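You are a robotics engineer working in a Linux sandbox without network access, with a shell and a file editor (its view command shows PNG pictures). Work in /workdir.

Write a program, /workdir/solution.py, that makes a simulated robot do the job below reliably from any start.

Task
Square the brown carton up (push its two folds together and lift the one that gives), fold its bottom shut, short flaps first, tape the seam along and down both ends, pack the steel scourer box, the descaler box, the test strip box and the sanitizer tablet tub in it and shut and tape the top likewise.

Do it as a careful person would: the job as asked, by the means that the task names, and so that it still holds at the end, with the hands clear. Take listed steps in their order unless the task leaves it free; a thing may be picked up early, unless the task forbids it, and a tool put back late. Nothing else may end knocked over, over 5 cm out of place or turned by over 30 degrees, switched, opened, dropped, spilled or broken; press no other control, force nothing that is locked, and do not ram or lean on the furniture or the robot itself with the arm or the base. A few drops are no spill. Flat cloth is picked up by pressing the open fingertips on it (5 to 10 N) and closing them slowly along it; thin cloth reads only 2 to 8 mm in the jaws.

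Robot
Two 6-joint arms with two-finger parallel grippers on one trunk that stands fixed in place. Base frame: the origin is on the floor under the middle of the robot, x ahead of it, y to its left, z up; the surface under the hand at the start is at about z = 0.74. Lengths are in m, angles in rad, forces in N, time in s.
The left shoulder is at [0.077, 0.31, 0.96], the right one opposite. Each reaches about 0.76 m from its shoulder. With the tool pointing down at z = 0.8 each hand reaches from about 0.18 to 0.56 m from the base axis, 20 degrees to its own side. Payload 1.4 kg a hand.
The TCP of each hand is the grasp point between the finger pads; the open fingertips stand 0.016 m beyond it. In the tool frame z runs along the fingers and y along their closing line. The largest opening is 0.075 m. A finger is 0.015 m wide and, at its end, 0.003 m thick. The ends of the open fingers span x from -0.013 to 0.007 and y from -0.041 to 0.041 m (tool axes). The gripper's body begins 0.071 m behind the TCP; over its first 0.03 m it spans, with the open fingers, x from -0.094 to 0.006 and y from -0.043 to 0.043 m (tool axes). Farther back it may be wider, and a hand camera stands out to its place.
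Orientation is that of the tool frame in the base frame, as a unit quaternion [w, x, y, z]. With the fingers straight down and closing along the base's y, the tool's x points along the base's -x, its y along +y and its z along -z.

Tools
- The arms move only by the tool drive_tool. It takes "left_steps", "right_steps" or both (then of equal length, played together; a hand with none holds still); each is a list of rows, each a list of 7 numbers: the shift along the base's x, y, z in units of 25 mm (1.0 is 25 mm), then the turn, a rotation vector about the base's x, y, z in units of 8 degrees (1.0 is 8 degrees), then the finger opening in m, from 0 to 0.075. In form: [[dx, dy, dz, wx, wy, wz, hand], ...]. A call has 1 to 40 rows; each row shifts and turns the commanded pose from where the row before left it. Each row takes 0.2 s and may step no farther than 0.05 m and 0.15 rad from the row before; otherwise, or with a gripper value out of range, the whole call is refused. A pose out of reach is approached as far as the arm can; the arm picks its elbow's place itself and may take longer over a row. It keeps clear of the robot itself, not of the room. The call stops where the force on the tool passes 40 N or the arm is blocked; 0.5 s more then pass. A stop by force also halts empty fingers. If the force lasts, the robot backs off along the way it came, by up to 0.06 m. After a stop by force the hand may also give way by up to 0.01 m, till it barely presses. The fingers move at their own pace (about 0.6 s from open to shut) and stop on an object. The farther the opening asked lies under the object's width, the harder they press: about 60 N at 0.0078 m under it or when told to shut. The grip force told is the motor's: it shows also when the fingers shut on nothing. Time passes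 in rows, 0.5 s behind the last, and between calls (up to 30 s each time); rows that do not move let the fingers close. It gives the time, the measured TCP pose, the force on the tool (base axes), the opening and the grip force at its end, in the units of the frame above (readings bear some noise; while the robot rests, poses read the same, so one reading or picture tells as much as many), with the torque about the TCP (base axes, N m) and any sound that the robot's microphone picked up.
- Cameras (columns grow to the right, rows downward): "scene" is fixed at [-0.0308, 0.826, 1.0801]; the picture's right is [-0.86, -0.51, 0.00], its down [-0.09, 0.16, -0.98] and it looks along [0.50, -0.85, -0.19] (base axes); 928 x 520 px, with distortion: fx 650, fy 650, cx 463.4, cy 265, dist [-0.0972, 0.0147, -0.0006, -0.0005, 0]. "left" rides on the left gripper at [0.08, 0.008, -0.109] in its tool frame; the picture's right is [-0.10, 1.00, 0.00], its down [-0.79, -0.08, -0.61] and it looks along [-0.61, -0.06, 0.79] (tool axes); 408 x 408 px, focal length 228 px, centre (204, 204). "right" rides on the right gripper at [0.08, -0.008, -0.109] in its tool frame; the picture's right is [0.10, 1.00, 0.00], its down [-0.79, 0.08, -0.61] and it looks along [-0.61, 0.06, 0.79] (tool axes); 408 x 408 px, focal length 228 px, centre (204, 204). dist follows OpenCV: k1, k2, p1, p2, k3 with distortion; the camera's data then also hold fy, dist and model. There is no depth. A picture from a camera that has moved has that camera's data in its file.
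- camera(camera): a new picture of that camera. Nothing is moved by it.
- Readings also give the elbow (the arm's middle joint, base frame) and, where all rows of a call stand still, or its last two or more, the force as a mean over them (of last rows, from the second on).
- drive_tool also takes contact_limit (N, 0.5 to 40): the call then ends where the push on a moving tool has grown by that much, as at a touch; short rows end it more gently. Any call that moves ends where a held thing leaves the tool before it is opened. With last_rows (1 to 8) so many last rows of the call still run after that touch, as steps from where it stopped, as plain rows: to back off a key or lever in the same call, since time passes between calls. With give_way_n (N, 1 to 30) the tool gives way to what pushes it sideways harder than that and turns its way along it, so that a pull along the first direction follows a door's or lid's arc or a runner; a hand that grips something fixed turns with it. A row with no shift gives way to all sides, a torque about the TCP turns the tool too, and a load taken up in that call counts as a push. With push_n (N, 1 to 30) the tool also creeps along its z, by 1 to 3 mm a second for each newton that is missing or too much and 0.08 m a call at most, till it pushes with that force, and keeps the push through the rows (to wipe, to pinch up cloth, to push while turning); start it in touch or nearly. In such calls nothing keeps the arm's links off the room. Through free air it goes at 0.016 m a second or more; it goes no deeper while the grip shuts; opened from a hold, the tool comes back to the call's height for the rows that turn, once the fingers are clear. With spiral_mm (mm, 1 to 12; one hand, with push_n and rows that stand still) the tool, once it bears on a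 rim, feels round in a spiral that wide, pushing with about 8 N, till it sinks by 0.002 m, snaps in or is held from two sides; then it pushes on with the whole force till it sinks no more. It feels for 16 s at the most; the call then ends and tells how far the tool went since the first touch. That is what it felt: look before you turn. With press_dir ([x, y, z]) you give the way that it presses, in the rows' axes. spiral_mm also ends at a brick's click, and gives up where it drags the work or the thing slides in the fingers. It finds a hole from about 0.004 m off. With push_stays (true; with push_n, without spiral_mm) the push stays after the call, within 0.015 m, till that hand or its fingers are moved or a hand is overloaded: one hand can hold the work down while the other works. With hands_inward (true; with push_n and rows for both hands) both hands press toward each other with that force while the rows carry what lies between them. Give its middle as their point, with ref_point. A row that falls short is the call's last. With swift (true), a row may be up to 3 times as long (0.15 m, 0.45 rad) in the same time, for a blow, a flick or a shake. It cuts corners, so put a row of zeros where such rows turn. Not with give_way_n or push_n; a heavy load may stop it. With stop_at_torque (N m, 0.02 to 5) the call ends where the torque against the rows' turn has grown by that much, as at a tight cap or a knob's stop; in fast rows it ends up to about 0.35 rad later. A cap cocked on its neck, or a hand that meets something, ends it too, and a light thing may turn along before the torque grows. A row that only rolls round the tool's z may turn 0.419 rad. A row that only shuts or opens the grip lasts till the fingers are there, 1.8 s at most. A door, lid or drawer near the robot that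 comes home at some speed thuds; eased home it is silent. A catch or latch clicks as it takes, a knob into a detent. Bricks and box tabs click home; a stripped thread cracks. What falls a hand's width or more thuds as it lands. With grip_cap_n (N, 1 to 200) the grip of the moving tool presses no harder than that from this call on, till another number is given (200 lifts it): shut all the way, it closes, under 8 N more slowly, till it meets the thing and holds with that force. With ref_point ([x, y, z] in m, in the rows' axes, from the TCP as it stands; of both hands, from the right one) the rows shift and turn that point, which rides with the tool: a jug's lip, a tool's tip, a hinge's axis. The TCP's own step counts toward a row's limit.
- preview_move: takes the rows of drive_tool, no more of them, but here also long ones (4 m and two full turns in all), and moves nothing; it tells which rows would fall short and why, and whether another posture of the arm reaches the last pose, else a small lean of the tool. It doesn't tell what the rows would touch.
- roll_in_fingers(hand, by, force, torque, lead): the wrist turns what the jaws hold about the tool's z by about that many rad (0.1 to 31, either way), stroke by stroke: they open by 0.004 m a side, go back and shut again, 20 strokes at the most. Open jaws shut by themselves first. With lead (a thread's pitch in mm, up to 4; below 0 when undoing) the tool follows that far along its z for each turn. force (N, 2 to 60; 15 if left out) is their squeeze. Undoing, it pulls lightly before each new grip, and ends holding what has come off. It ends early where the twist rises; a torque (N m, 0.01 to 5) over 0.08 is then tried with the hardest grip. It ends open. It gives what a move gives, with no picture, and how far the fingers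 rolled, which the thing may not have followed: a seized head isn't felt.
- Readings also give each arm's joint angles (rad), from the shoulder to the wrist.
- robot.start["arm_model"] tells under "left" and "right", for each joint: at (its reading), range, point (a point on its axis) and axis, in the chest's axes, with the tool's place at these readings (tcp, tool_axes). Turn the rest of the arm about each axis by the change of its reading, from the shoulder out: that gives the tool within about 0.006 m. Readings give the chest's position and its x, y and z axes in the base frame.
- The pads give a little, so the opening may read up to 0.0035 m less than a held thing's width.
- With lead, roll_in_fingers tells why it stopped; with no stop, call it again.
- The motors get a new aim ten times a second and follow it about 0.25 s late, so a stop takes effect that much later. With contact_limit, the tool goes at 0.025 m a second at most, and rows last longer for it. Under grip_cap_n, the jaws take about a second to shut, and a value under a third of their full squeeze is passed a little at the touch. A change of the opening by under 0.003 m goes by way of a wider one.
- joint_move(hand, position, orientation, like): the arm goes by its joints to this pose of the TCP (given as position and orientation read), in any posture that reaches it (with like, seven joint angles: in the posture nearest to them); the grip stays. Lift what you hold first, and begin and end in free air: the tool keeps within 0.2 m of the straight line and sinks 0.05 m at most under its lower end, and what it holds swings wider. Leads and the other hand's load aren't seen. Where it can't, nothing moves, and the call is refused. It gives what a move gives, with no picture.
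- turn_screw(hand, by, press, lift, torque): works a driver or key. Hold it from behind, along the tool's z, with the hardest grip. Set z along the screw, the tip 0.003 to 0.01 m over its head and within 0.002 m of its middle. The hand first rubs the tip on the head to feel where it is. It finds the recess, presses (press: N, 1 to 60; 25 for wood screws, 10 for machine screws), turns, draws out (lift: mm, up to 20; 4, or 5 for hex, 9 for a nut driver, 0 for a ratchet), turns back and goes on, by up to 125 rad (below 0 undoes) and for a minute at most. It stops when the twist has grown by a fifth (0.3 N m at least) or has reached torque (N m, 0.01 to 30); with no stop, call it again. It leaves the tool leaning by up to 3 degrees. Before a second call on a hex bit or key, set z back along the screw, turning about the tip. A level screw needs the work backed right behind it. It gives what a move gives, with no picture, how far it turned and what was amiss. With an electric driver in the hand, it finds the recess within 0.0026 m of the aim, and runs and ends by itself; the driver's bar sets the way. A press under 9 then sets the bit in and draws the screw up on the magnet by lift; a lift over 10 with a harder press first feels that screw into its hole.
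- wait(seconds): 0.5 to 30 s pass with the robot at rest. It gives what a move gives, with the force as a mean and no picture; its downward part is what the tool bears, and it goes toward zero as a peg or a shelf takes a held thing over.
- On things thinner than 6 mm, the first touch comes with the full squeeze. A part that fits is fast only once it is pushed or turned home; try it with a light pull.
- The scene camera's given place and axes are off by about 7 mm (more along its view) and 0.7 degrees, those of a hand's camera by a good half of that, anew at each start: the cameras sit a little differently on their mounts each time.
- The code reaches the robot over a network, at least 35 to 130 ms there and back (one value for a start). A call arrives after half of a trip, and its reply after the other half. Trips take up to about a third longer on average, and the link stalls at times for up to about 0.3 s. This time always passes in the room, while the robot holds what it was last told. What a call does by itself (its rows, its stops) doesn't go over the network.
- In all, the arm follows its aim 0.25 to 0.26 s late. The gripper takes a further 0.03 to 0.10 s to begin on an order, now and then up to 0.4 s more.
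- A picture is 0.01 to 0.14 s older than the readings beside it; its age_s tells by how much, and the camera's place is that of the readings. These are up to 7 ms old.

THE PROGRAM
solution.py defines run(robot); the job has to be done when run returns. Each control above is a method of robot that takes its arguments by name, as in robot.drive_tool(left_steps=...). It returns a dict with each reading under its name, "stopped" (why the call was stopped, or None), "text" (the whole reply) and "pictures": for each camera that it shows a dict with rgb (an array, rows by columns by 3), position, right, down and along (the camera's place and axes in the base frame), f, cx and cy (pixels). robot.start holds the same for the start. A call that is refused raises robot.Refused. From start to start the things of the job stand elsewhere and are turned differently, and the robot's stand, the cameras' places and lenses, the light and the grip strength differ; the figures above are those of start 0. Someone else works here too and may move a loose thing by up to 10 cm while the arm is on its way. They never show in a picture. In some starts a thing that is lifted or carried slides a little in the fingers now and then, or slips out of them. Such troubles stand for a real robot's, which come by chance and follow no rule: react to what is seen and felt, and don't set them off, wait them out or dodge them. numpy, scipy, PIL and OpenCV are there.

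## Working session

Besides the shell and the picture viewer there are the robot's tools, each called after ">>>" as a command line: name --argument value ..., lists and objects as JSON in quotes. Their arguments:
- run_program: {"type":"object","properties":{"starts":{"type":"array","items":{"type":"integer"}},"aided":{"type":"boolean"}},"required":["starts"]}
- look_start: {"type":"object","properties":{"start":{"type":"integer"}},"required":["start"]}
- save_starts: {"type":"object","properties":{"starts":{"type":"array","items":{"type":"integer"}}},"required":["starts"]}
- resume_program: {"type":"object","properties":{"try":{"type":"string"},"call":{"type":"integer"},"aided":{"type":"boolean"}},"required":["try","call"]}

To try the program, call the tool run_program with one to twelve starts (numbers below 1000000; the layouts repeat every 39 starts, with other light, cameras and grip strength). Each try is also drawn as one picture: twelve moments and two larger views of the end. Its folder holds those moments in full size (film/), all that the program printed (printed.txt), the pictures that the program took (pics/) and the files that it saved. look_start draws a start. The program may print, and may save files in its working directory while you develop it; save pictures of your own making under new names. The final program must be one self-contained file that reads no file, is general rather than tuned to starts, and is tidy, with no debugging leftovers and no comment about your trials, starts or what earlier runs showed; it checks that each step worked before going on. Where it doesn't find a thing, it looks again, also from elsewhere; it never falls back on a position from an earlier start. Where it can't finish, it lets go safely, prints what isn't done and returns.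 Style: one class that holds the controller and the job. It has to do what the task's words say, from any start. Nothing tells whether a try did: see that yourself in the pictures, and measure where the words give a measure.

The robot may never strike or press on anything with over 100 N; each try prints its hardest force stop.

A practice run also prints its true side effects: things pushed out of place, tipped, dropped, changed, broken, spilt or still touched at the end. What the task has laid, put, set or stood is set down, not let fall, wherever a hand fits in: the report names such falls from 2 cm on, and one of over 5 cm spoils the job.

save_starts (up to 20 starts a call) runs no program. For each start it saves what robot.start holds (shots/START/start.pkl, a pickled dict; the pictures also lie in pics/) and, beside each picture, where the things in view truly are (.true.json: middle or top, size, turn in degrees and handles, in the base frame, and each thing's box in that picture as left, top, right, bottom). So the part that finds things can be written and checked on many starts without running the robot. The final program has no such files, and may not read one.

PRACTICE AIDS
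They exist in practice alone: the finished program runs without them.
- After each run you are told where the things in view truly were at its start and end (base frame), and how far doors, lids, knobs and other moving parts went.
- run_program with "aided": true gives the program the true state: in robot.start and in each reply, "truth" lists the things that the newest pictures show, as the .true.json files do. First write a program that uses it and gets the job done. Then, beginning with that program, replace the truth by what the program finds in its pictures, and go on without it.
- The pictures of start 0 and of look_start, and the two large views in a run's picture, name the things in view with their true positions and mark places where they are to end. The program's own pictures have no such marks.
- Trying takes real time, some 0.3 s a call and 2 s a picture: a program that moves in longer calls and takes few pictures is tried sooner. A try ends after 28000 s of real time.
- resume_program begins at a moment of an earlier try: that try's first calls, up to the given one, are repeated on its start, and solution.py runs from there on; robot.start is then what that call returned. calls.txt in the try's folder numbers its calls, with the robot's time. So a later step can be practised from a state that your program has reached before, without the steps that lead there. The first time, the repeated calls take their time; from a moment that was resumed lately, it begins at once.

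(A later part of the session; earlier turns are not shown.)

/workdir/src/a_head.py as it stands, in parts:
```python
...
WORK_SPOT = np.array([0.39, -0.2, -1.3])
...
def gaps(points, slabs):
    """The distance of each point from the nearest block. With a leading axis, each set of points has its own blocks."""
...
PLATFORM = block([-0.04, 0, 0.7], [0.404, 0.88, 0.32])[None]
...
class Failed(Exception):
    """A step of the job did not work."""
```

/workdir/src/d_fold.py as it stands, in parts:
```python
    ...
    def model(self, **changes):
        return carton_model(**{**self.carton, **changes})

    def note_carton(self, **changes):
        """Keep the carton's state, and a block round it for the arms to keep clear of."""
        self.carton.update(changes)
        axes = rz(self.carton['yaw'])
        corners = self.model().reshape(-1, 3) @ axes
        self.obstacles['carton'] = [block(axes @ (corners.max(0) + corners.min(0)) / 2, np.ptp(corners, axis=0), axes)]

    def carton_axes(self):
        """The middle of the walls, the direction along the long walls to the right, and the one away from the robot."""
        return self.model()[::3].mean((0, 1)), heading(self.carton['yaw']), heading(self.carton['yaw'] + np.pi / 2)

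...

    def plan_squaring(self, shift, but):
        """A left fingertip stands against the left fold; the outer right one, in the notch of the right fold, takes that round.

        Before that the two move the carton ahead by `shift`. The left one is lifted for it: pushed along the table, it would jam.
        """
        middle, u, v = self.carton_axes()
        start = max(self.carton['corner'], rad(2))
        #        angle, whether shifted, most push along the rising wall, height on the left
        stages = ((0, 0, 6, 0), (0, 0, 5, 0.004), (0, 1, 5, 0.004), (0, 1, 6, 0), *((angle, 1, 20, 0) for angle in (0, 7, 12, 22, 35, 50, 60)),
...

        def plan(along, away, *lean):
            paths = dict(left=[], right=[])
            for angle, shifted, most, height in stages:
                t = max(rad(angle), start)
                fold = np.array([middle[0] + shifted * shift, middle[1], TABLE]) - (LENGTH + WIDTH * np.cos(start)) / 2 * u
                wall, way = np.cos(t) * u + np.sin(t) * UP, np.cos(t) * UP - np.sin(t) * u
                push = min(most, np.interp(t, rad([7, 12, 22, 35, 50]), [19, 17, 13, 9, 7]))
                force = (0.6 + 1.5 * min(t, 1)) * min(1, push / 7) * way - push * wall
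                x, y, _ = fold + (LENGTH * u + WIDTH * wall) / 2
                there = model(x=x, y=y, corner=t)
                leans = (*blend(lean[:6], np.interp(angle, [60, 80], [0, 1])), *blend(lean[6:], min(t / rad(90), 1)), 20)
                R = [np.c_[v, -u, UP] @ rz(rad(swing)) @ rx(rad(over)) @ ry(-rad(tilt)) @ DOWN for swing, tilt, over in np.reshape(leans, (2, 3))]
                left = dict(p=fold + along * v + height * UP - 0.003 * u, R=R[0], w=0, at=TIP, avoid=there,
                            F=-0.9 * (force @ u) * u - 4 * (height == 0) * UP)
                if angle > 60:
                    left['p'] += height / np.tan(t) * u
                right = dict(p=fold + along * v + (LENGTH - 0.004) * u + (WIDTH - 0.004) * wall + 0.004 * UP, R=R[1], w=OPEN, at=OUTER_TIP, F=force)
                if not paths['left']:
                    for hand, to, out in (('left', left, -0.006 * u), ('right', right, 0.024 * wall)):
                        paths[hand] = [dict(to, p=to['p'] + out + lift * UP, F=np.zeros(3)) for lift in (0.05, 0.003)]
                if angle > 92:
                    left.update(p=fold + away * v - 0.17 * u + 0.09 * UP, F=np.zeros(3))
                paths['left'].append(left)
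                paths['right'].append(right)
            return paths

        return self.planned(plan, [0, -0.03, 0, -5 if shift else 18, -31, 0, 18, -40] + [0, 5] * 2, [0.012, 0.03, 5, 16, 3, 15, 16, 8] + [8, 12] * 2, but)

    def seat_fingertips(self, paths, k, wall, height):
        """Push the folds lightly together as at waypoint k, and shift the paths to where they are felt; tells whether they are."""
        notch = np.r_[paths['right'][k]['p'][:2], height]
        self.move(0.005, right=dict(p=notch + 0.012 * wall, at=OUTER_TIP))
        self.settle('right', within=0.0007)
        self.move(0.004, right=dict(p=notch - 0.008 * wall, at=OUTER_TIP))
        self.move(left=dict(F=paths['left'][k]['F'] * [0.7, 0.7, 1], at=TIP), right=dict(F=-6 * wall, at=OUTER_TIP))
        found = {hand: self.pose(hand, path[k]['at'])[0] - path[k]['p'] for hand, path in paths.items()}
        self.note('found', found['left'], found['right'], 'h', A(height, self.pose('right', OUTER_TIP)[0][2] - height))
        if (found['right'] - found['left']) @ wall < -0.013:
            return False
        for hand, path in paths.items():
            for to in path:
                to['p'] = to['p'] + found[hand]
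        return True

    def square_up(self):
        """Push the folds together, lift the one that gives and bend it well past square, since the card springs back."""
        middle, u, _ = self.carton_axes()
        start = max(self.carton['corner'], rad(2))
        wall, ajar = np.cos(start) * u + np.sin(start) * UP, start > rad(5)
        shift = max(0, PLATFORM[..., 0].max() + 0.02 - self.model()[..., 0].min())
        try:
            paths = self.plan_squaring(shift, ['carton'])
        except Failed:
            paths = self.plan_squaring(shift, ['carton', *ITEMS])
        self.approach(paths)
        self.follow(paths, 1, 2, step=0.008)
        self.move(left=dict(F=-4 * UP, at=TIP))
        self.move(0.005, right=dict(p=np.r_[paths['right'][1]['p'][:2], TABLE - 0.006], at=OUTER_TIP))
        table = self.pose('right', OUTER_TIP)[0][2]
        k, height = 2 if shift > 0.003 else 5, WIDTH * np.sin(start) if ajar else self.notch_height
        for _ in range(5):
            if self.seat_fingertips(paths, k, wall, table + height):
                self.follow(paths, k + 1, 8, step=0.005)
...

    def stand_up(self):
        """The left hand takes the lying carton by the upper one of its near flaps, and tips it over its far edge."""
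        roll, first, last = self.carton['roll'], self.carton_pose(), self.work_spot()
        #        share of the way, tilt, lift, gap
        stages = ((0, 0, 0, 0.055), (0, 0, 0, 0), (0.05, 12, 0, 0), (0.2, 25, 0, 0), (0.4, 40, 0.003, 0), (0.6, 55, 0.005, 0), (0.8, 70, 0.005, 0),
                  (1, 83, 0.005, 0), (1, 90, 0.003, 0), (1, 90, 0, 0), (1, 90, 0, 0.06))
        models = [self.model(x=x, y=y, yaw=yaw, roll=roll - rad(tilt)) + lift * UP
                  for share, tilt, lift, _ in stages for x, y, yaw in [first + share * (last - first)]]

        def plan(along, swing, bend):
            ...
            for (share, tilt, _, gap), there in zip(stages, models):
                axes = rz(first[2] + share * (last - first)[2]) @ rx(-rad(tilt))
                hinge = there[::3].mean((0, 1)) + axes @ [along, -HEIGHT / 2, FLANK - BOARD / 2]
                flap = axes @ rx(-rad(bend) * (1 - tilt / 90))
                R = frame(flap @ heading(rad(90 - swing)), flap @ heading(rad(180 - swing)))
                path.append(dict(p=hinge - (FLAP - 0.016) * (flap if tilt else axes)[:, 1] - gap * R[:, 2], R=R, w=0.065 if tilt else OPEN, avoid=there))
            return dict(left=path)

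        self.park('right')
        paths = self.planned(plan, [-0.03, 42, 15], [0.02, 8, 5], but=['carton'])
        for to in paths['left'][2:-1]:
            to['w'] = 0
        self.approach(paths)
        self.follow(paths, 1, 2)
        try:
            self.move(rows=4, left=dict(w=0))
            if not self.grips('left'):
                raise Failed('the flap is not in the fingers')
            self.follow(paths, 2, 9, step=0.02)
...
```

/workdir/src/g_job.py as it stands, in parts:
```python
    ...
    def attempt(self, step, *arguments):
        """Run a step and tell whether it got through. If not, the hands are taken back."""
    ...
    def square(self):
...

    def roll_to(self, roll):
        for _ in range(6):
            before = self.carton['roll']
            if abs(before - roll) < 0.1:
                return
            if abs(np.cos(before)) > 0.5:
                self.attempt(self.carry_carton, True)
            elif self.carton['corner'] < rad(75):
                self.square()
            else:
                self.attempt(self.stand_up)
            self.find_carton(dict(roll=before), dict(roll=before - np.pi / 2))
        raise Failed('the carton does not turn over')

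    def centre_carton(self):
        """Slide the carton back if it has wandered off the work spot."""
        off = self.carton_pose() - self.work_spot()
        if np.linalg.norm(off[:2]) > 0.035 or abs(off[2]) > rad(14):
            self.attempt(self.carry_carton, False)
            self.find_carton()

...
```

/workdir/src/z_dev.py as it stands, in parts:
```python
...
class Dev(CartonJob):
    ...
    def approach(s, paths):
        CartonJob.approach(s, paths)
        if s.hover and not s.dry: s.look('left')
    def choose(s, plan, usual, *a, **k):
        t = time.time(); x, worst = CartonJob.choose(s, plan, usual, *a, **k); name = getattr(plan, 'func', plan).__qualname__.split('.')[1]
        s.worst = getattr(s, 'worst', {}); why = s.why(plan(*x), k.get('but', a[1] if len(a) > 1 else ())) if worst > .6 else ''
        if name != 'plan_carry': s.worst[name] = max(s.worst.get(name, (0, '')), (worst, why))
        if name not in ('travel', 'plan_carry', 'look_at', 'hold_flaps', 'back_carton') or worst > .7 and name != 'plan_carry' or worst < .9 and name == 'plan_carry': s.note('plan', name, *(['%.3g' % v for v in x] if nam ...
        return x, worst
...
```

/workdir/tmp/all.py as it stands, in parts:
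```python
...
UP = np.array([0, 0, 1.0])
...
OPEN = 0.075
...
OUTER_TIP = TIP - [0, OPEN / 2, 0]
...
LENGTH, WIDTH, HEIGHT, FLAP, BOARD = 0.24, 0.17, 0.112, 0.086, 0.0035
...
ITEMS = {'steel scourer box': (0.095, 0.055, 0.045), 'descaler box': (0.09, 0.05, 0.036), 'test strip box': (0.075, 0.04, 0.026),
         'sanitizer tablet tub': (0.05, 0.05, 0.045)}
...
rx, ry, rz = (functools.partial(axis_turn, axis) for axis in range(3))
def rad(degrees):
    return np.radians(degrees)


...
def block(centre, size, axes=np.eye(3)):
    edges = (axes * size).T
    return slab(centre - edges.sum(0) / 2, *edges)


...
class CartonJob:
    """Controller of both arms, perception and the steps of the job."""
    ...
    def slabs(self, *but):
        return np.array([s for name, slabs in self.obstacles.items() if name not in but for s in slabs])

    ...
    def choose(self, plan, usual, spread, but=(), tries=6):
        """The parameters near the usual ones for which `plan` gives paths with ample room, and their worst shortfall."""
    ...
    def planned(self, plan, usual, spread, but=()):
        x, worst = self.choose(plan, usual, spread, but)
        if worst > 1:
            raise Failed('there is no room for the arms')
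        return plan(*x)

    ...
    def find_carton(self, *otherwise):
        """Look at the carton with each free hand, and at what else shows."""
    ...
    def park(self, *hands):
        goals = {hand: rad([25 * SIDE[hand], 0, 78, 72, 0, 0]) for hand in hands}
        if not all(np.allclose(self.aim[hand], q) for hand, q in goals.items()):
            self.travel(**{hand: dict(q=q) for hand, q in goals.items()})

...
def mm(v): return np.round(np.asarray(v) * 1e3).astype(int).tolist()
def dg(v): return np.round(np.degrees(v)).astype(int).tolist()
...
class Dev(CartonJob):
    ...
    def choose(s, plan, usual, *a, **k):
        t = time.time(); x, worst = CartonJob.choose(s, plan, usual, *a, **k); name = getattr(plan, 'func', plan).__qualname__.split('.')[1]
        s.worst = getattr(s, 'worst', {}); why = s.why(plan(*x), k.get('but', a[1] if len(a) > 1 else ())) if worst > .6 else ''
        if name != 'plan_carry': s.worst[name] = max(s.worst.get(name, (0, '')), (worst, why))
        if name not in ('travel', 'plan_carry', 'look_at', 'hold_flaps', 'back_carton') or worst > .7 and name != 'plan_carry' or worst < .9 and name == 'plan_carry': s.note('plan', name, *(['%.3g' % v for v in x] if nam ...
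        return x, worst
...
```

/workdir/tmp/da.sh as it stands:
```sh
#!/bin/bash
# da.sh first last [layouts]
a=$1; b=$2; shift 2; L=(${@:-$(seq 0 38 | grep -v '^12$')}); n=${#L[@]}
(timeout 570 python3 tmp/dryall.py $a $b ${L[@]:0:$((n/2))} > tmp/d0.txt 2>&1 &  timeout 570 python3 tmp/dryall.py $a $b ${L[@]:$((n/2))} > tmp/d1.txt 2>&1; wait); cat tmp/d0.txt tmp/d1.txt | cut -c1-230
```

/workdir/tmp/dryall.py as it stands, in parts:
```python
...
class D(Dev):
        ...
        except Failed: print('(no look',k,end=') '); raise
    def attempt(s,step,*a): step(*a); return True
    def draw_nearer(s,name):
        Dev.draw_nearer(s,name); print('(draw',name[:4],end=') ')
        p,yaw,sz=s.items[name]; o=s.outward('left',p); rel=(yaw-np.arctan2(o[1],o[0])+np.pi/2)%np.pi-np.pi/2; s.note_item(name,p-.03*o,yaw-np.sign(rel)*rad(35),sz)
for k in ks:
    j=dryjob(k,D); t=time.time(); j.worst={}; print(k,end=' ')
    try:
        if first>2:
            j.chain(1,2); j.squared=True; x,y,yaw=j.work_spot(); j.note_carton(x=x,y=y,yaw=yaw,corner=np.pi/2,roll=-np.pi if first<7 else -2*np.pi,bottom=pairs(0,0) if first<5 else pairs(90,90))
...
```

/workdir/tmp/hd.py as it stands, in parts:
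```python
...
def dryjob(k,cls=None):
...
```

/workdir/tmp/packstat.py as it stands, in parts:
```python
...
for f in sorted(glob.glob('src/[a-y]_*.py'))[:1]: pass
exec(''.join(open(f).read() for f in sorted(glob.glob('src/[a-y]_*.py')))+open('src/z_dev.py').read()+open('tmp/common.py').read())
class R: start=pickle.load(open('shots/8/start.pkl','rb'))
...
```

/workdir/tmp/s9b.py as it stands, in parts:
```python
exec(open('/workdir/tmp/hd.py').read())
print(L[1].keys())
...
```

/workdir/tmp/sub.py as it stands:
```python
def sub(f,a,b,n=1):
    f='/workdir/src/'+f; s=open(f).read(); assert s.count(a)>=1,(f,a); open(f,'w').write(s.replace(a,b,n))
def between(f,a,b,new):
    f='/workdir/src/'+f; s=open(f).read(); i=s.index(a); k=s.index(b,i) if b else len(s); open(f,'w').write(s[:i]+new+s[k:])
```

```bash
cd /workdir; cat > tmp/s9c.py <<'E'
exec(open('/workdir/tmp/hd.py').read())
import inspect,textwrap
src=open('/workdir/src/d_fold.py').read()
a=src.index('    def stand_up'); b=src.index("        for to in paths['left'][2:-1]")
for par in ('[-0.03, 42, 15], [0.02, 8, 5]','[-0.03, 45, 18], [0.03, 11, 7]'):
    code=textwrap.dedent(src[a:b]).replace('[-0.03, 42, 15], [0.02, 8, 5]',par).replace('paths = self.planned(','return self.choose(').replace('def stand_up','def su').replace("self.park('right')","")
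    exec(code)
    print(par)
    for k in (1,3,4,13,17,22,25,30,31,32,35):
        out=[]
        for X in (.345,.36,.375,.39):
            j=dryjob(k,CartonJob if 0 else None); j.choose=functools.partial(CartonJob.choose,j); m,u,v=j.carton_axes(); sq=m-WIDTH/2*u
            j.gun_home=j.gun; j.obstacles.pop('gun'); j.squared=True; j.note_carton(x=X,y=sq[1],corner=np.pi/2); j.aim['right']=rad([-40,0,78,72,0,0])
            x,w=su(j); out.append('%.2f (%d %d %d)'%(w,x[0]*1e3,x[1],x[2]))
        print(k,mm(sq[:2]),dg(j.carton['yaw']),*out,sep='  ')
E
python3 tmp/s9c.py
```

```text
[-0.03, 42, 15], [0.02, 8, 5]
1  [347, -127]  -77  1.78 (-8 57 24)  1.12 (-9 57 24)  0.67 (-10 57 23)  0.42 (-17 54 21)
3  [340, -165]  -90  0.86 (-62 53 24)  0.70 (-39 52 24)  0.43 (-44 49 21)  0.27 (-40 50 19)
4  [327, -147]  -75  1.63 (-8 57 24)  1.09 (-9 57 24)  0.72 (-10 57 23)  0.42 (-13 56 21)
13  [353, -185]  -74  1.77 (-9 57 24)  1.26 (-9 57 24)  0.84 (-10 57 24)  0.47 (-10 57 21)
17  [340, -115]  -90  0.82 (-57 49 24)  0.70 (-49 48 24)  0.43 (-44 49 21)  0.27 (-40 50 19)
22  [270, -73]  -77  1.06 (-66 57 24)  0.94 (-51 56 24)  0.66 (-11 57 23)  0.44 (-22 53 21)
25  [306, -3]  -81  0.92 (-49 46 24)  0.71 (-51 45 24)  0.59 (-31 49 23)  0.65 (-32 49 21)
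30  [352, -80]  -74  1.75 (-69 57 24)  1.26 (-9 57 24)  0.74 (-10 57 23)  0.47 (-10 56 21)
31  [339, -111]  -71  2.04 (-7 57 24)  1.44 (-8 57 25)  0.83 (-9 57 24)  0.49 (-10 56 21)
32  [326, -157]  -65  2.00 (-7 57 24)  1.58 (-7 56 24)  1.14 (-8 56 24)  0.74 (-9 56 23)
35  [299, -109]  -88  0.89 (-56 51 24)  0.72 (-41 50 24)  0.47 (-41 49 22)  0.29 (-42 49 20)
[-0.03, 45, 18], [0.03, 11, 7]
1  [347, -127]  -77  1.17 (-11 61 31)  0.88 (-9 56 31)  0.72 (-10 57 23)  0.47 (-14 55 21)
3  [340, -165]  -90  0.73 (-81 49 31)  0.72 (-45 51 24)  0.47 (-47 49 22)  0.24 (-41 50 19)
4  [327, -147]  -75  1.27 (-10 60 31)  0.91 (-9 57 31)  0.77 (-11 58 24)  0.46 (-11 56 21)
13  [353, -185]  -74  1.24 (-13 62 31)  0.95 (-11 59 31)  0.75 (-14 61 23)  0.49 (-10 58 21)
17  [340, -115]  -90  0.63 (-77 44 31)  0.64 (-63 46 25)  0.47 (-47 49 22)  0.24 (-41 50 20)
22  [270, -73]  -77  0.88 (-76 56 31)  0.84 (-67 54 31)  0.70 (-11 57 23)  0.48 (-20 53 21)
25  [306, -3]  -81  0.76 (-51 46 27)  0.62 (-60 44 26)  0.62 (-56 45 25)  0.62 (-24 50 22)
30  [352, -80]  -74  1.05 (-55 63 28)  0.95 (-11 59 31)  0.80 (-11 59 24)  0.51 (-10 56 21)
31  [339, -111]  -71  1.65 (-10 62 31)  1.15 (-9 58 31)  0.84 (-10 59 24)  0.52 (-10 56 22)
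32  [326, -157]  -65  1.62 (-10 62 31)  1.16 (-11 61 31)  0.87 (-9 56 31)  0.76 (-9 56 24)
35  [299, -109]  -88  0.66 (-80 46 31)  0.69 (-55 48 25)  0.51 (-42 49 22)  0.26 (-45 49 20)
```

```bash
cd /workdir; cat > tmp/e1.py <<'E'
exec(open('tmp/sub.py').read())
sub('d_fold.py','''    def plan_squaring(self, shift, but):''','''    def shift_ahead(self):
        """How far the flat carton is to go ahead: clear of the platform, and on to the work spot where nothing is in its way."""
        things, least = self.slabs('table', 'platform', 'carton'), max(0, PLATFORM[..., 0].max() + 0.02 - self.model()[..., 0].min())
        for shift in np.arange(WORK_SPOT[0] - self.model()[0, :, 0].mean(), max(least, 0.01), -0.005):
            there = self.model() + [shift, 0, 0]
            if min(gaps(there.reshape(-1, 3), things).min(), gaps(things.reshape(-1, 3), there).min()) > 0.015:
                return shift
        return least

    def plan_squaring(self, shift, but):''')
sub('d_fold.py',"shift = max(0, PLATFORM[..., 0].max() + 0.02 - self.model()[..., 0].min())\n        try","shift = self.shift_ahead()\n        try")
sub('d_fold.py',"[-0.03, 42, 15], [0.02, 8, 5]","[-0.03, 42, 15], [0.025, 9, 6]")
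between('g_job.py','    def roll_to','    def centre_carton','''    def roll_to(self, roll):
        for _ in range(7):
            before = self.carton['roll']
            lying = abs(np.cos(before)) < 0.5
            if abs(before - roll) < 0.1:
                return
            if lying and self.carton['corner'] < rad(75):
                self.square()
            turned = self.attempt(self.stand_up) if lying else self.attempt(self.carry_carton, True)
            self.find_carton(dict(roll=before), dict(roll=before - np.pi / 2))
            if not turned:
                self.centre_carton()
        raise Failed('the carton does not turn over')

''')
E
cat tmp/sub.py; python3 tmp/e1.py; sed -n 215,268p src/a_head.py
```

```text
def sub(f,a,b,n=1):
    f='/workdir/src/'+f; s=open(f).read(); assert s.count(a)>=1,(f,a); open(f,'w').write(s.replace(a,b,n))
def between(f,a,b,new):
    f='/workdir/src/'+f; s=open(f).read(); i=s.index(a); k=s.index(b,i) if b else len(s); open(f,'w').write(s[:i]+new+s[k:])
    `corner` is the angle between the walls, `bottom` and `top` how far the four flaps are folded in.
    """
    long, short = np.array([LENGTH, 0, 0]), WIDTH * heading(-corner)
    start, slabs = -(long + short) / 2, []
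    for k, side in enumerate((long, short, -long, -short)):
        along = unit(side)
        out = np.array([-along[1], along[0], 0])
        half = HEIGHT / 2 - k % 2 * 0.004
        slabs.append(slab(start - half * UP, side, 2 * half * UP, BOARD * out))
        for end, fold in ((-UP, bottom[k]), (UP, top[k])):
            way, face = np.cos(fold) * end - np.sin(fold) * out, np.cos(fold) * out + np.sin(fold) * end
            hinge = start + half * end + BOARD / 2 * out + 0.003 * along
            slabs.append(slab(hinge - BOARD / 2 * face, side - 0.006 * along, FLAP * way, BOARD * face))
        start = start + side
    return np.array(slabs)


def carton_model(x, y, yaw, roll, corner, bottom, top):
    """The carton on the table. `yaw` points along the long walls to the right, `roll` turns it about that line."""
    slabs = carton_slabs(corner, bottom, top) @ (rz(yaw) @ rx(roll)).T
    return slabs + [x, y, TABLE - slabs[..., 2].min()]


def upper_end(state):
    return 'top' if np.cos(state['roll']) > 0 else 'bottom'


def flat_carton(x, y, yaw):
    return carton_model(x, y, yaw, -np.pi / 2, rad(2), np.zeros(4), np.zeros(4))


def pairs(long, short):
    """Fold angles of the four flaps of one end, from degrees."""
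    return rad([long, short, long, short])


def gun_slabs(x, y, yaw):
    parts = (((-0.088, -0.02, 0), (0.13, 0.022, 0.028)), (ROLL, (0.11, 0.11, 0.054)), ((0.12, -0.04, 0), (0.07, 0.05, 0.056)))
    return np.array([block(np.array(centre), size) for centre, size in parts]) @ rz(yaw).T + [x, y, TABLE + GUN_HEIGHT]


def gun_reds(x, y, yaw):
    """The red parts of the tape gun: the hub of its roll, and its handle."""
    parts = drum(ROLL + 0.0245 * UP, 0.0375, 0.001), block(np.array([-0.0875, -0.02, 0]), (0.127, 0.021, 0.027))
    return [part @ rz(yaw).T + [x, y, TABLE + GUN_HEIGHT] for part in parts]


def item_pieces(size, x, y, yaw):
    """The coloured part of an item: a whole box, or the lid of the round tub."""
    if size[0] == size[1]:
        return [drum(np.array([x, y, TABLE + size[2] - 0.0065]), size[0] / 2 - 0.0005, 0.011)]
    return [block(np.array([x, y, TABLE + size[2] / 2]), size, rz(yaw))]
```

```bash
cd /workdir; python3 - <<'E'
s=open('tmp/dryall.py').read()
s=s.replace("    def attempt(s,step,*a): step(*a); return True\n","""    def attempt(s,step,*a):
        try: step(*a)
        except Failed:
            if step.__name__!='stand_up' or getattr(s,'once',0): raise
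            s.once=1; print('(carry)',end=' '); return False
        return True
    def shift_ahead(s): x=Dev.shift_ahead(s); print('shift',mm(x),end=' '); return x
""")
open('tmp/dryall.py','w').write(s)
E
tmp/da.sh 1 4 2>&1 | cut -c1-200 | grep -v "shift 0 ok.*sim [0-9]*$"
```

```text
1 shift 43 ok spot [390, -200] -74 2s sim 99
2 shift 27 ok spot [390, -200] -74 4s sim 97
3 shift 50 ok spot [390, -200] -74 5s sim 98 | plan_squaring 1.4 l things [2, 4] 1.4; r things [4, 18] 0.1
4 shift 43 ok spot [390, -200] -74 8s sim 98 | plan_squaring 1.3 l things [1, 5] 1.3; l platform [1, 37] 1.1 | stand_up 0.8 l things [2, 13] 0.8; l platform [1, 18] 0.6
13 shift 37 ok spot [390, -200] -74 2s sim 97
14 shift 82 ok spot [382, -216] -74 2s sim 101
17 shift 0 ok spot [390, -200] -74 3s sim 102 | stand_up 0.8 l platform [1, 15] 0.8; l things [2, 13] 0.7
22 shift 85 ok spot [386, -200] -75 11s sim 108 | stand_up 0.9 l things [2, 13] 0.9; l platform [1, 15] 0.9
23 shift 26 ok spot [390, -200] -74 3s sim 96
24 shift 22 ok spot [390, -200] -74 5s sim 103
25 shift 69 ok spot [386, -195] -75 9s sim 107 | plan_squaring 1.1 l things [1, 4] 1.1; l own arm [16] 0.0
28 shift 29 ok spot [390, -200] -74 2s sim 96
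30 shift 0 ok spot [390, -200] -74 4s sim 99 | travel 1.0 l posts [11, 41] 1.0; l platform [11, 13] 0.2 | stand_up 1.0 l platform [1, 15] 1.0; l things [2, 13] 1.0
31 shift 36 ok spot [390, -200] -74 4s sim 102 | travel 0.8 l posts [11, 33] 0.8; l platform [11, 15] 0.3 | stand_up 0.8 l things [2, 13] 0.8; l posts [0, 33] 0.8
32 shift 34 (carry) ok spot [390, -200] -74 5s sim 121 | stand_up 1.5 l posts [0, 44] 1.5; l things [2, 13] 0.9
35 shift 91 ok spot [386, -200] -75 2s sim 107
36 shift 15 ok spot [390, -200] -74 5s sim 96 | plan_squaring 1.7 l things [1, 4] 1.7; r joints [11, 3] -0.0
```

```bash
cd /workdir; cat > tmp/e1.py <<'E'
exec(open('tmp/sub.py').read())
between('d_fold.py','        for shift in np.arange(WORK','    def plan_squaring','''
        def room(shift):
            there = self.model() + [shift, 0, 0]
            return min(gaps(there.reshape(-1, 3), things).min(), gaps(things.reshape(-1, 3), there).min())

        shifts = np.arange(WORK_SPOT[0] - self.model()[0, :, 0].mean(), max(least, 0.01), -0.005)
        return next((shift for shift in shifts if room(shift) > min(0.015, room(0) - 0.002)), least)

''')
sub('d_fold.py',"[0, -0.03, 0, -5 if shift else 18, -31, 0, 18, -40] + [0, 5] * 2, [0.012, 0.03, 5, 16, 3,","[0, -0.03, 0, 13, -31, 0, 18, -40] + [0, 5] * 2, [0.012, 0.03, 5, 22, 3,")
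E
python3 tmp/e1.py; tmp/da.sh 1 4 2>&1 | cut -c1-200 | grep -v "shift 0 ok.*sim [0-9]*$"
```

```text
1 shift 43 ok spot [390, -200] -74 2s sim 99
2 shift 27 ok spot [390, -200] -74 2s sim 98
3 shift 50 ok spot [390, -200] -74 5s sim 98 | plan_squaring 1.4 l things [2, 4] 1.4; r things [4, 18] 0.1
4 shift 43 ok spot [390, -200] -74 8s sim 98 | plan_squaring 1.2 l things [1, 6] 1.2; l platform [1, 37] 1.2 | stand_up 0.8 l things [2, 13] 0.8; l platform [1, 18] 0.6
13 shift 37 ok spot [390, -200] -74 2s sim 96
14 shift 82 ok spot [382, -216] -74 2s sim 101
17 shift 50 ok spot [390, -200] -74 2s sim 106
22 shift 85 ok spot [386, -200] -75 9s sim 108 | stand_up 0.9 l things [2, 13] 0.9; l platform [1, 15] 0.9
23 shift 26 ok spot [390, -200] -74 2s sim 96
24 shift 22 ok spot [390, -200] -74 2s sim 103
25 shift 69 ok spot [386, -195] -75 8s sim 107 | plan_squaring 1.0 l things [1, 4] 1.0; l own arm [16] 0.0
28 shift 29 ok spot [390, -200] -74 2s sim 96
30 shift 0 ok spot [390, -200] -74 4s sim 99 | travel 1.0 l posts [11, 41] 1.0; l platform [11, 13] 0.2 | stand_up 1.0 l platform [1, 15] 1.0; l things [2, 13] 1.0
31 shift 36 ok spot [390, -200] -74 4s sim 102 | travel 0.8 l posts [11, 33] 0.8; l platform [11, 15] 0.3 | stand_up 0.8 l things [2, 13] 0.8; l posts [0, 33] 0.8
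32 shift 34 (carry) ok spot [390, -200] -74 5s sim 121 | stand_up 1.5 l posts [0, 44] 1.5; l things [2, 13] 0.9
35 shift 91 ok spot [386, -200] -75 2s sim 107
36 shift 15 ok spot [390, -200] -74 6s sim 95 | plan_squaring 1.3 l platform [0, 37] 1.3; l things [12, 37] 0.8
```

```bash
cd /workdir; cat src/f_pack.py
```

```text
    # ------------------------------------------------------------------ packing

    def note_item(self, name, p, yaw, size):
        self.items[name] = p, yaw, size
        self.obstacles[name] = [block(p + size[2] / 2 * UP, size, rz(yaw))]

    def gripping(self, name, p, yaw, tilt, shift, lean, lift, play):
        """The waypoint with the fingers about an item that stands there. The hand tilts toward its camera, along the item."""
        length, width, height = self.items[name][2]
        lift += max(height - 0.01, 0.02) + width / 2 * abs(rad(lean))
        return dict(p=p + shift * (length - width + 0.01) * heading(yaw) + lift * UP, w=min(OPEN, width + play),
                    R=rz(yaw) @ rx(rad(lean)) @ ry(-rad(tilt)) @ DOWN, spare=0.002, apart=True)

    def plan_carry(self, name, hand, setting_down, usual, spread, but):
        """The best way for this hand to take the item and go on as `setting_down` says, and its worst shortfall."""
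        p, yaw, size = self.items[name]
        out = self.outward(hand, p)
        ways, leeway = ([np.arctan2(out[1], out[0])], 50) if size[0] == size[1] else ([yaw, yaw + np.pi], 6)
        best = None, np.inf
        for way in (way for way in ways if heading(way) @ out > -0.6):
            def plan(tilt, shift, swing, lean, *rest):
                take = [dict(self.gripping(name, p, way + rad(swing), tilt, shift, lean, lift, 0.024), avoid=self.obstacles['carton']) for lift in (0.06, 0)]
                return {hand: take + setting_down(tilt, shift, *rest)}

            x, worst = self.choose(plan, [22, 0, 0, 0, *usual], [spread[0], 0.25, leeway, 4, *spread[1:]], but=[name, *but], tries=2)
            if worst < best[1]:
                best = plan(*x)[hand], worst
        return best

    def berth(self, name):
        middle, u, v = self.carton_axes()
        return np.r_[middle[:2], TABLE + 2 * BOARD] + BERTHS[name] @ np.array([u, v])

    def plan_stowing(self, name):
        """The right hand's way with the item from the table to its berth. Boxes at the ends are lowered clear of the wall and slid up to it."""
        middle, u, v = self.carton_axes()
        along = BERTHS[name][0]
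        berth, yaw, inward = self.berth(name), self.carton['yaw'] + np.pi * (along < 0), -np.sign(along) * (abs(along) > 0.05) * u
        rim = HEIGHT + FLAP + BOARD
        walls = np.array([block(np.r_[middle[:2], TABLE + rim / 2] + (half + 0.03) * way, (0.06, 0.3, rim), np.c_[way, np.cross(UP, way), UP])
                          for half, out in ((LENGTH / 2, u), (WIDTH / 2, v)) for way in (out, -out)])

        def setting_down(tilt, shift, lean_above, lean, steeper):
            stages = ((lean_above, rim + 0.015, 0.016), ((lean + lean_above) / 2, rim - 0.06, 0.016), (lean, 0.05, 0.012), (lean, 0.006, 0.012), (lean, 0, 0))
            return [dict(self.gripping(name, berth + gap * inward, yaw, tilt - steeper, shift, angle, lift, 0.008), avoid=walls) for angle, lift, gap in stages]

        return self.plan_carry(name, 'right', setting_down, [0, 0, 0], [12, 9, 9, 4], ['carton'])

    def plan_relay(self, name):
        """The left hand's way with the item to a free place from where the right hand can stow it."""
        p, yaw, size = self.items[name]
        spots = np.array([(x, y, TABLE + 0.03) for x in np.arange(max(self.edge, 0.25) + 0.04, 0.46, 0.02) for y in np.arange(-0.08, 0.13, 0.02)])
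        room = gaps(spots, self.slabs(name, 'table')) - 0.05
        far = np.max([np.linalg.norm((spots - arm_base(hand))[:, :2], axis=1) for hand in SIDE], 0)
        order = [k for k in np.argsort(np.maximum(far, 0.43) - 3 * np.minimum(room, 0.035)) if room[k] > 0.01]
        best, least = None, 0.9
        for k, way in itertools.product(order[:6:2], rad([-35, -70, 10])):
            spot = np.r_[spots[k, :2], TABLE]

            def setting_down(tilt, shift, lean, swing):
                return [self.gripping(name, spot, way + rad(swing), tilt, shift, lean, lift, 0.022) for lift in (0.06, 0.04, 0.02, 0)]

            path, worst = self.plan_carry(name, 'left', setting_down, [0, 0], [20, 3, 6], [])
            self.note_item(name, spot, way, size)
            worst = max(worst, self.plan_stowing(name)[1] if worst < least else 1)
            self.note_item(name, p, yaw, size)
            if worst < least:
                best, least = (path, spot, way), worst
            if least < 0.5:
                break
        return best

    def carry_item(self, name, hand, path):
        """Take the item and set it down along this path; tells whether it was still there to be taken."""
        over, at, *onward = path
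        p, yaw, size = self.items[name]
        self.travel(**{hand: dict(over, w=OPEN)})
        if not self.make_out_item([self.look(hand)], name):
            raise Failed(f'the {name} is not where it was')
        now, turned, size_now = self.items[name]
        turned = ((turned - yaw + np.pi / 2) % np.pi - np.pi / 2) * (size[0] > size[1])
        if size_now != size or np.linalg.norm(now - p) > 0.02 or abs(turned) > rad(10):
            return False
        over, at = (dict(to, p=now + rz(turned) @ (to['p'] - p), R=rz(turned) @ to['R']) for to in (over, at))
        self.move(0.012, **{hand: [dict(over, p=over['p'] - 0.015 * UP), at]})
        self.settle(hand, within=0.002, tries=2)
        self.move(rows=4, **{hand: dict(w=size[1] - 0.006)})
        if not -0.005 < self.reply[hand + '_width'] - size[1] < 0.006:
            self.move(rows=3, **{hand: at})
            raise Failed(f'the {name} is not in the fingers')
        corners = self.obstacles.pop(name)[0]
        overhang = max(0, PLATFORM[..., 0].max() + 0.02 - corners[:, 0].min())
        corners = (corners - at['p']) @ at['R']
        self.held[hand] = np.c_[corners + 0.3 * (corners.mean(0) - corners), np.full(8, 0.012)]
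        try:
            self.move(0.015, **{hand: [dict(p=at['p'] + [overhang, 0, lift]) for lift in (0.003, 0.06)]})
            self.set_down(hand, onward)
        except Failed:
            if self.grips(hand):
                if np.linalg.norm((self.aimed(hand)[0] - onward[0]['p'])[:2]) < 0.05:
                    self.move(0.015, **{hand: dict(onward[0], w=self.opening[hand])})
                self.set_down(hand, [dict(at, p=at['p'] + [overhang, 0, lift]) for lift in (0.06, 0.04, 0.02, 0)])
            raise
        return True

    def set_down(self, hand, path):
        """Lower what the hand holds along this path, let it go and come back."""
        holding = [dict(to, w=self.opening[hand]) for to in path]
        self.travel(**{hand: holding[0]})
        self.move(0.02, **{hand: holding[1:-2]})
        self.settle(hand, within=0.002, tries=2)
        self.move(0.008, **{hand: holding[-2:]})
        self.note('down', self.pose(hand)[0] - path[-1]['p'], self.reply[hand + '_width'])
        if not self.grips(hand) or self.pose(hand)[0][2] > path[-1]['p'][2] + 0.018:
            raise Failed('the item does not come down in its place')
        self.move(rows=3, **{hand: dict(w=path[-1]['w'])})
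        self.unload(hand)
        self.move(0.02, **{hand: [dict(p=path[-1]['p'] + 0.03 * UP), *path[-3::-1]]})

    def draw_nearer(self, name):
        """Hook a left fingertip behind the nearer end of an item that is out of grasp, and draw it round."""
        p, yaw, (length, width, height) = self.items[name]
        out = self.outward('left', p)
        along, across = (way * np.copysign(1, way @ out) for way in (heading(yaw), heading(yaw + np.pi / 2)))
        edge = p - 0.7 * (length - width) * along + width / 2 * across + (height - 0.014) * UP

        def plan(*lean):
            return dict(left=[dict(p=edge + pull * out + lift * UP, R=pointing(out, *lean), w=0, at=TIP)
                              for pull, lift in ((0.03, 0.045), (0.03, 0), (-0.05, 0), (-0.035, 0.06))])

        paths = self.planned(plan, [50, 0, 0], [8, 15, 45], but=[name])
        self.travel(left=paths['left'][0])
        self.follow(paths, 1, step=0.008)

    def pack_next(self):
        """Stow the next item if the right hand can take it, or else bring it into its reach."""
        name = self.unpacked[0]
        path, worst = self.plan_stowing(name)
        if worst < 0.9:
            if self.carry_item(name, 'right', path):
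                self.find_carton()
                self.find_packed()
                if name in self.unpacked:
                    raise Failed(f'the {name} is not in the carton')
            return
        relay = self.plan_relay(name)
        self.park('right')
        if not relay:
            self.draw_nearer(name)
            self.find_items([name])
        elif self.carry_item(name, 'left', relay[0]):
            self.note_item(name, *relay[1:], self.items[name][2])
        self.park('left')
```

```bash
cd /workdir; cat > tmp/e1.py <<'E'
exec(open('tmp/sub.py').read())
sub('d_fold.py',"def plan_squaring(self, shift, but):","def plan_squaring(self, shift):")
sub('d_fold.py',"""        def plan(along, away, *lean):
            paths = dict(left=[], right=[])""","""        def plan(items, along, away, *lean):
            paths = dict(left=[], right=[])""")
sub('d_fold.py',"there = model(x=x, y=y, corner=t)\n","there = np.r_[model(x=x, y=y, corner=t), items]\n")
sub('d_fold.py',"R=R[1], w=OPEN, at=OUTER_TIP, F=force)","R=R[1], w=OPEN, at=OUTER_TIP,\n                             F=force, avoid=items)")
between('d_fold.py',"        return self.planned(plan, [0, -0.03, 0, 13","    def seat_fingertips","""        for nudge in (0, 0.005, 0.012, 0.019):
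            items = [block(p + size[2] / 2 * UP, size - nudge * np.array([2, 2, 0]), rz(yaw)) for p, yaw, size in self.items.values()]
            with contextlib.suppress(Failed):
                return self.planned(functools.partial(plan, items), [0, -0.03, 0, 13, -31, 0, 18, -40] + [0, 5] * 2,
                                    [0.012, 0.03, 5, 22, 3, 15, 16, 8] + [8, 12] * 2, but=['carton', *ITEMS])
        raise Failed('there is no room for the fingers at the folds')

""")
between('d_fold.py',"        try:\n            paths = self.plan_squaring","        self.approach(paths)","        paths = self.plan_squaring(shift)\n")
sub('z_dev.py',"s.worst[name] = max(s.worst.get(name, (0, '')), (worst, why))","s.worst[name] = max(s.worst.get(name, (0, '')), (worst, why)) if name != 'plan_squaring' else (worst, why + ' %d' % (s.__dict__.setdefault('nsq', []).append(1) or len(s.nsq)))")
E
python3 tmp/e1.py; tmp/da.sh 1 3 3 4 25 36 22 14 8 7 2>&1 | cut -c1-200
```

```text
3 shift 50 ok spot [390, -165] -90 15s sim 74 | plan_squaring 0.8 l things [1, 4] 0.8; r things [4, 18] 0.0 3
4 shift 43 ok spot [370, -147] -75 15s sim 74 | plan_squaring 1.0 l things [1, 5] 1.0; l platform [1, 37] 0.4 3
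25 shift 69 ok spot [375, -3] -81 8s sim 80 | plan_squaring 1.0 l things [1, 4] 1.0; l own arm [16] 0.0 1
36 shift 15 ok spot [390, -150] -77 13s sim 74
22 shift 85 ok spot [355, -73] -77 7s sim 82
14 shift 82 ok spot [421, -203] -112 1s sim 75
8 shift 0 ok spot [390, -165] -90 2s sim 71
7 shift 0 ok spot [445, -68] -73 2s sim 71
```

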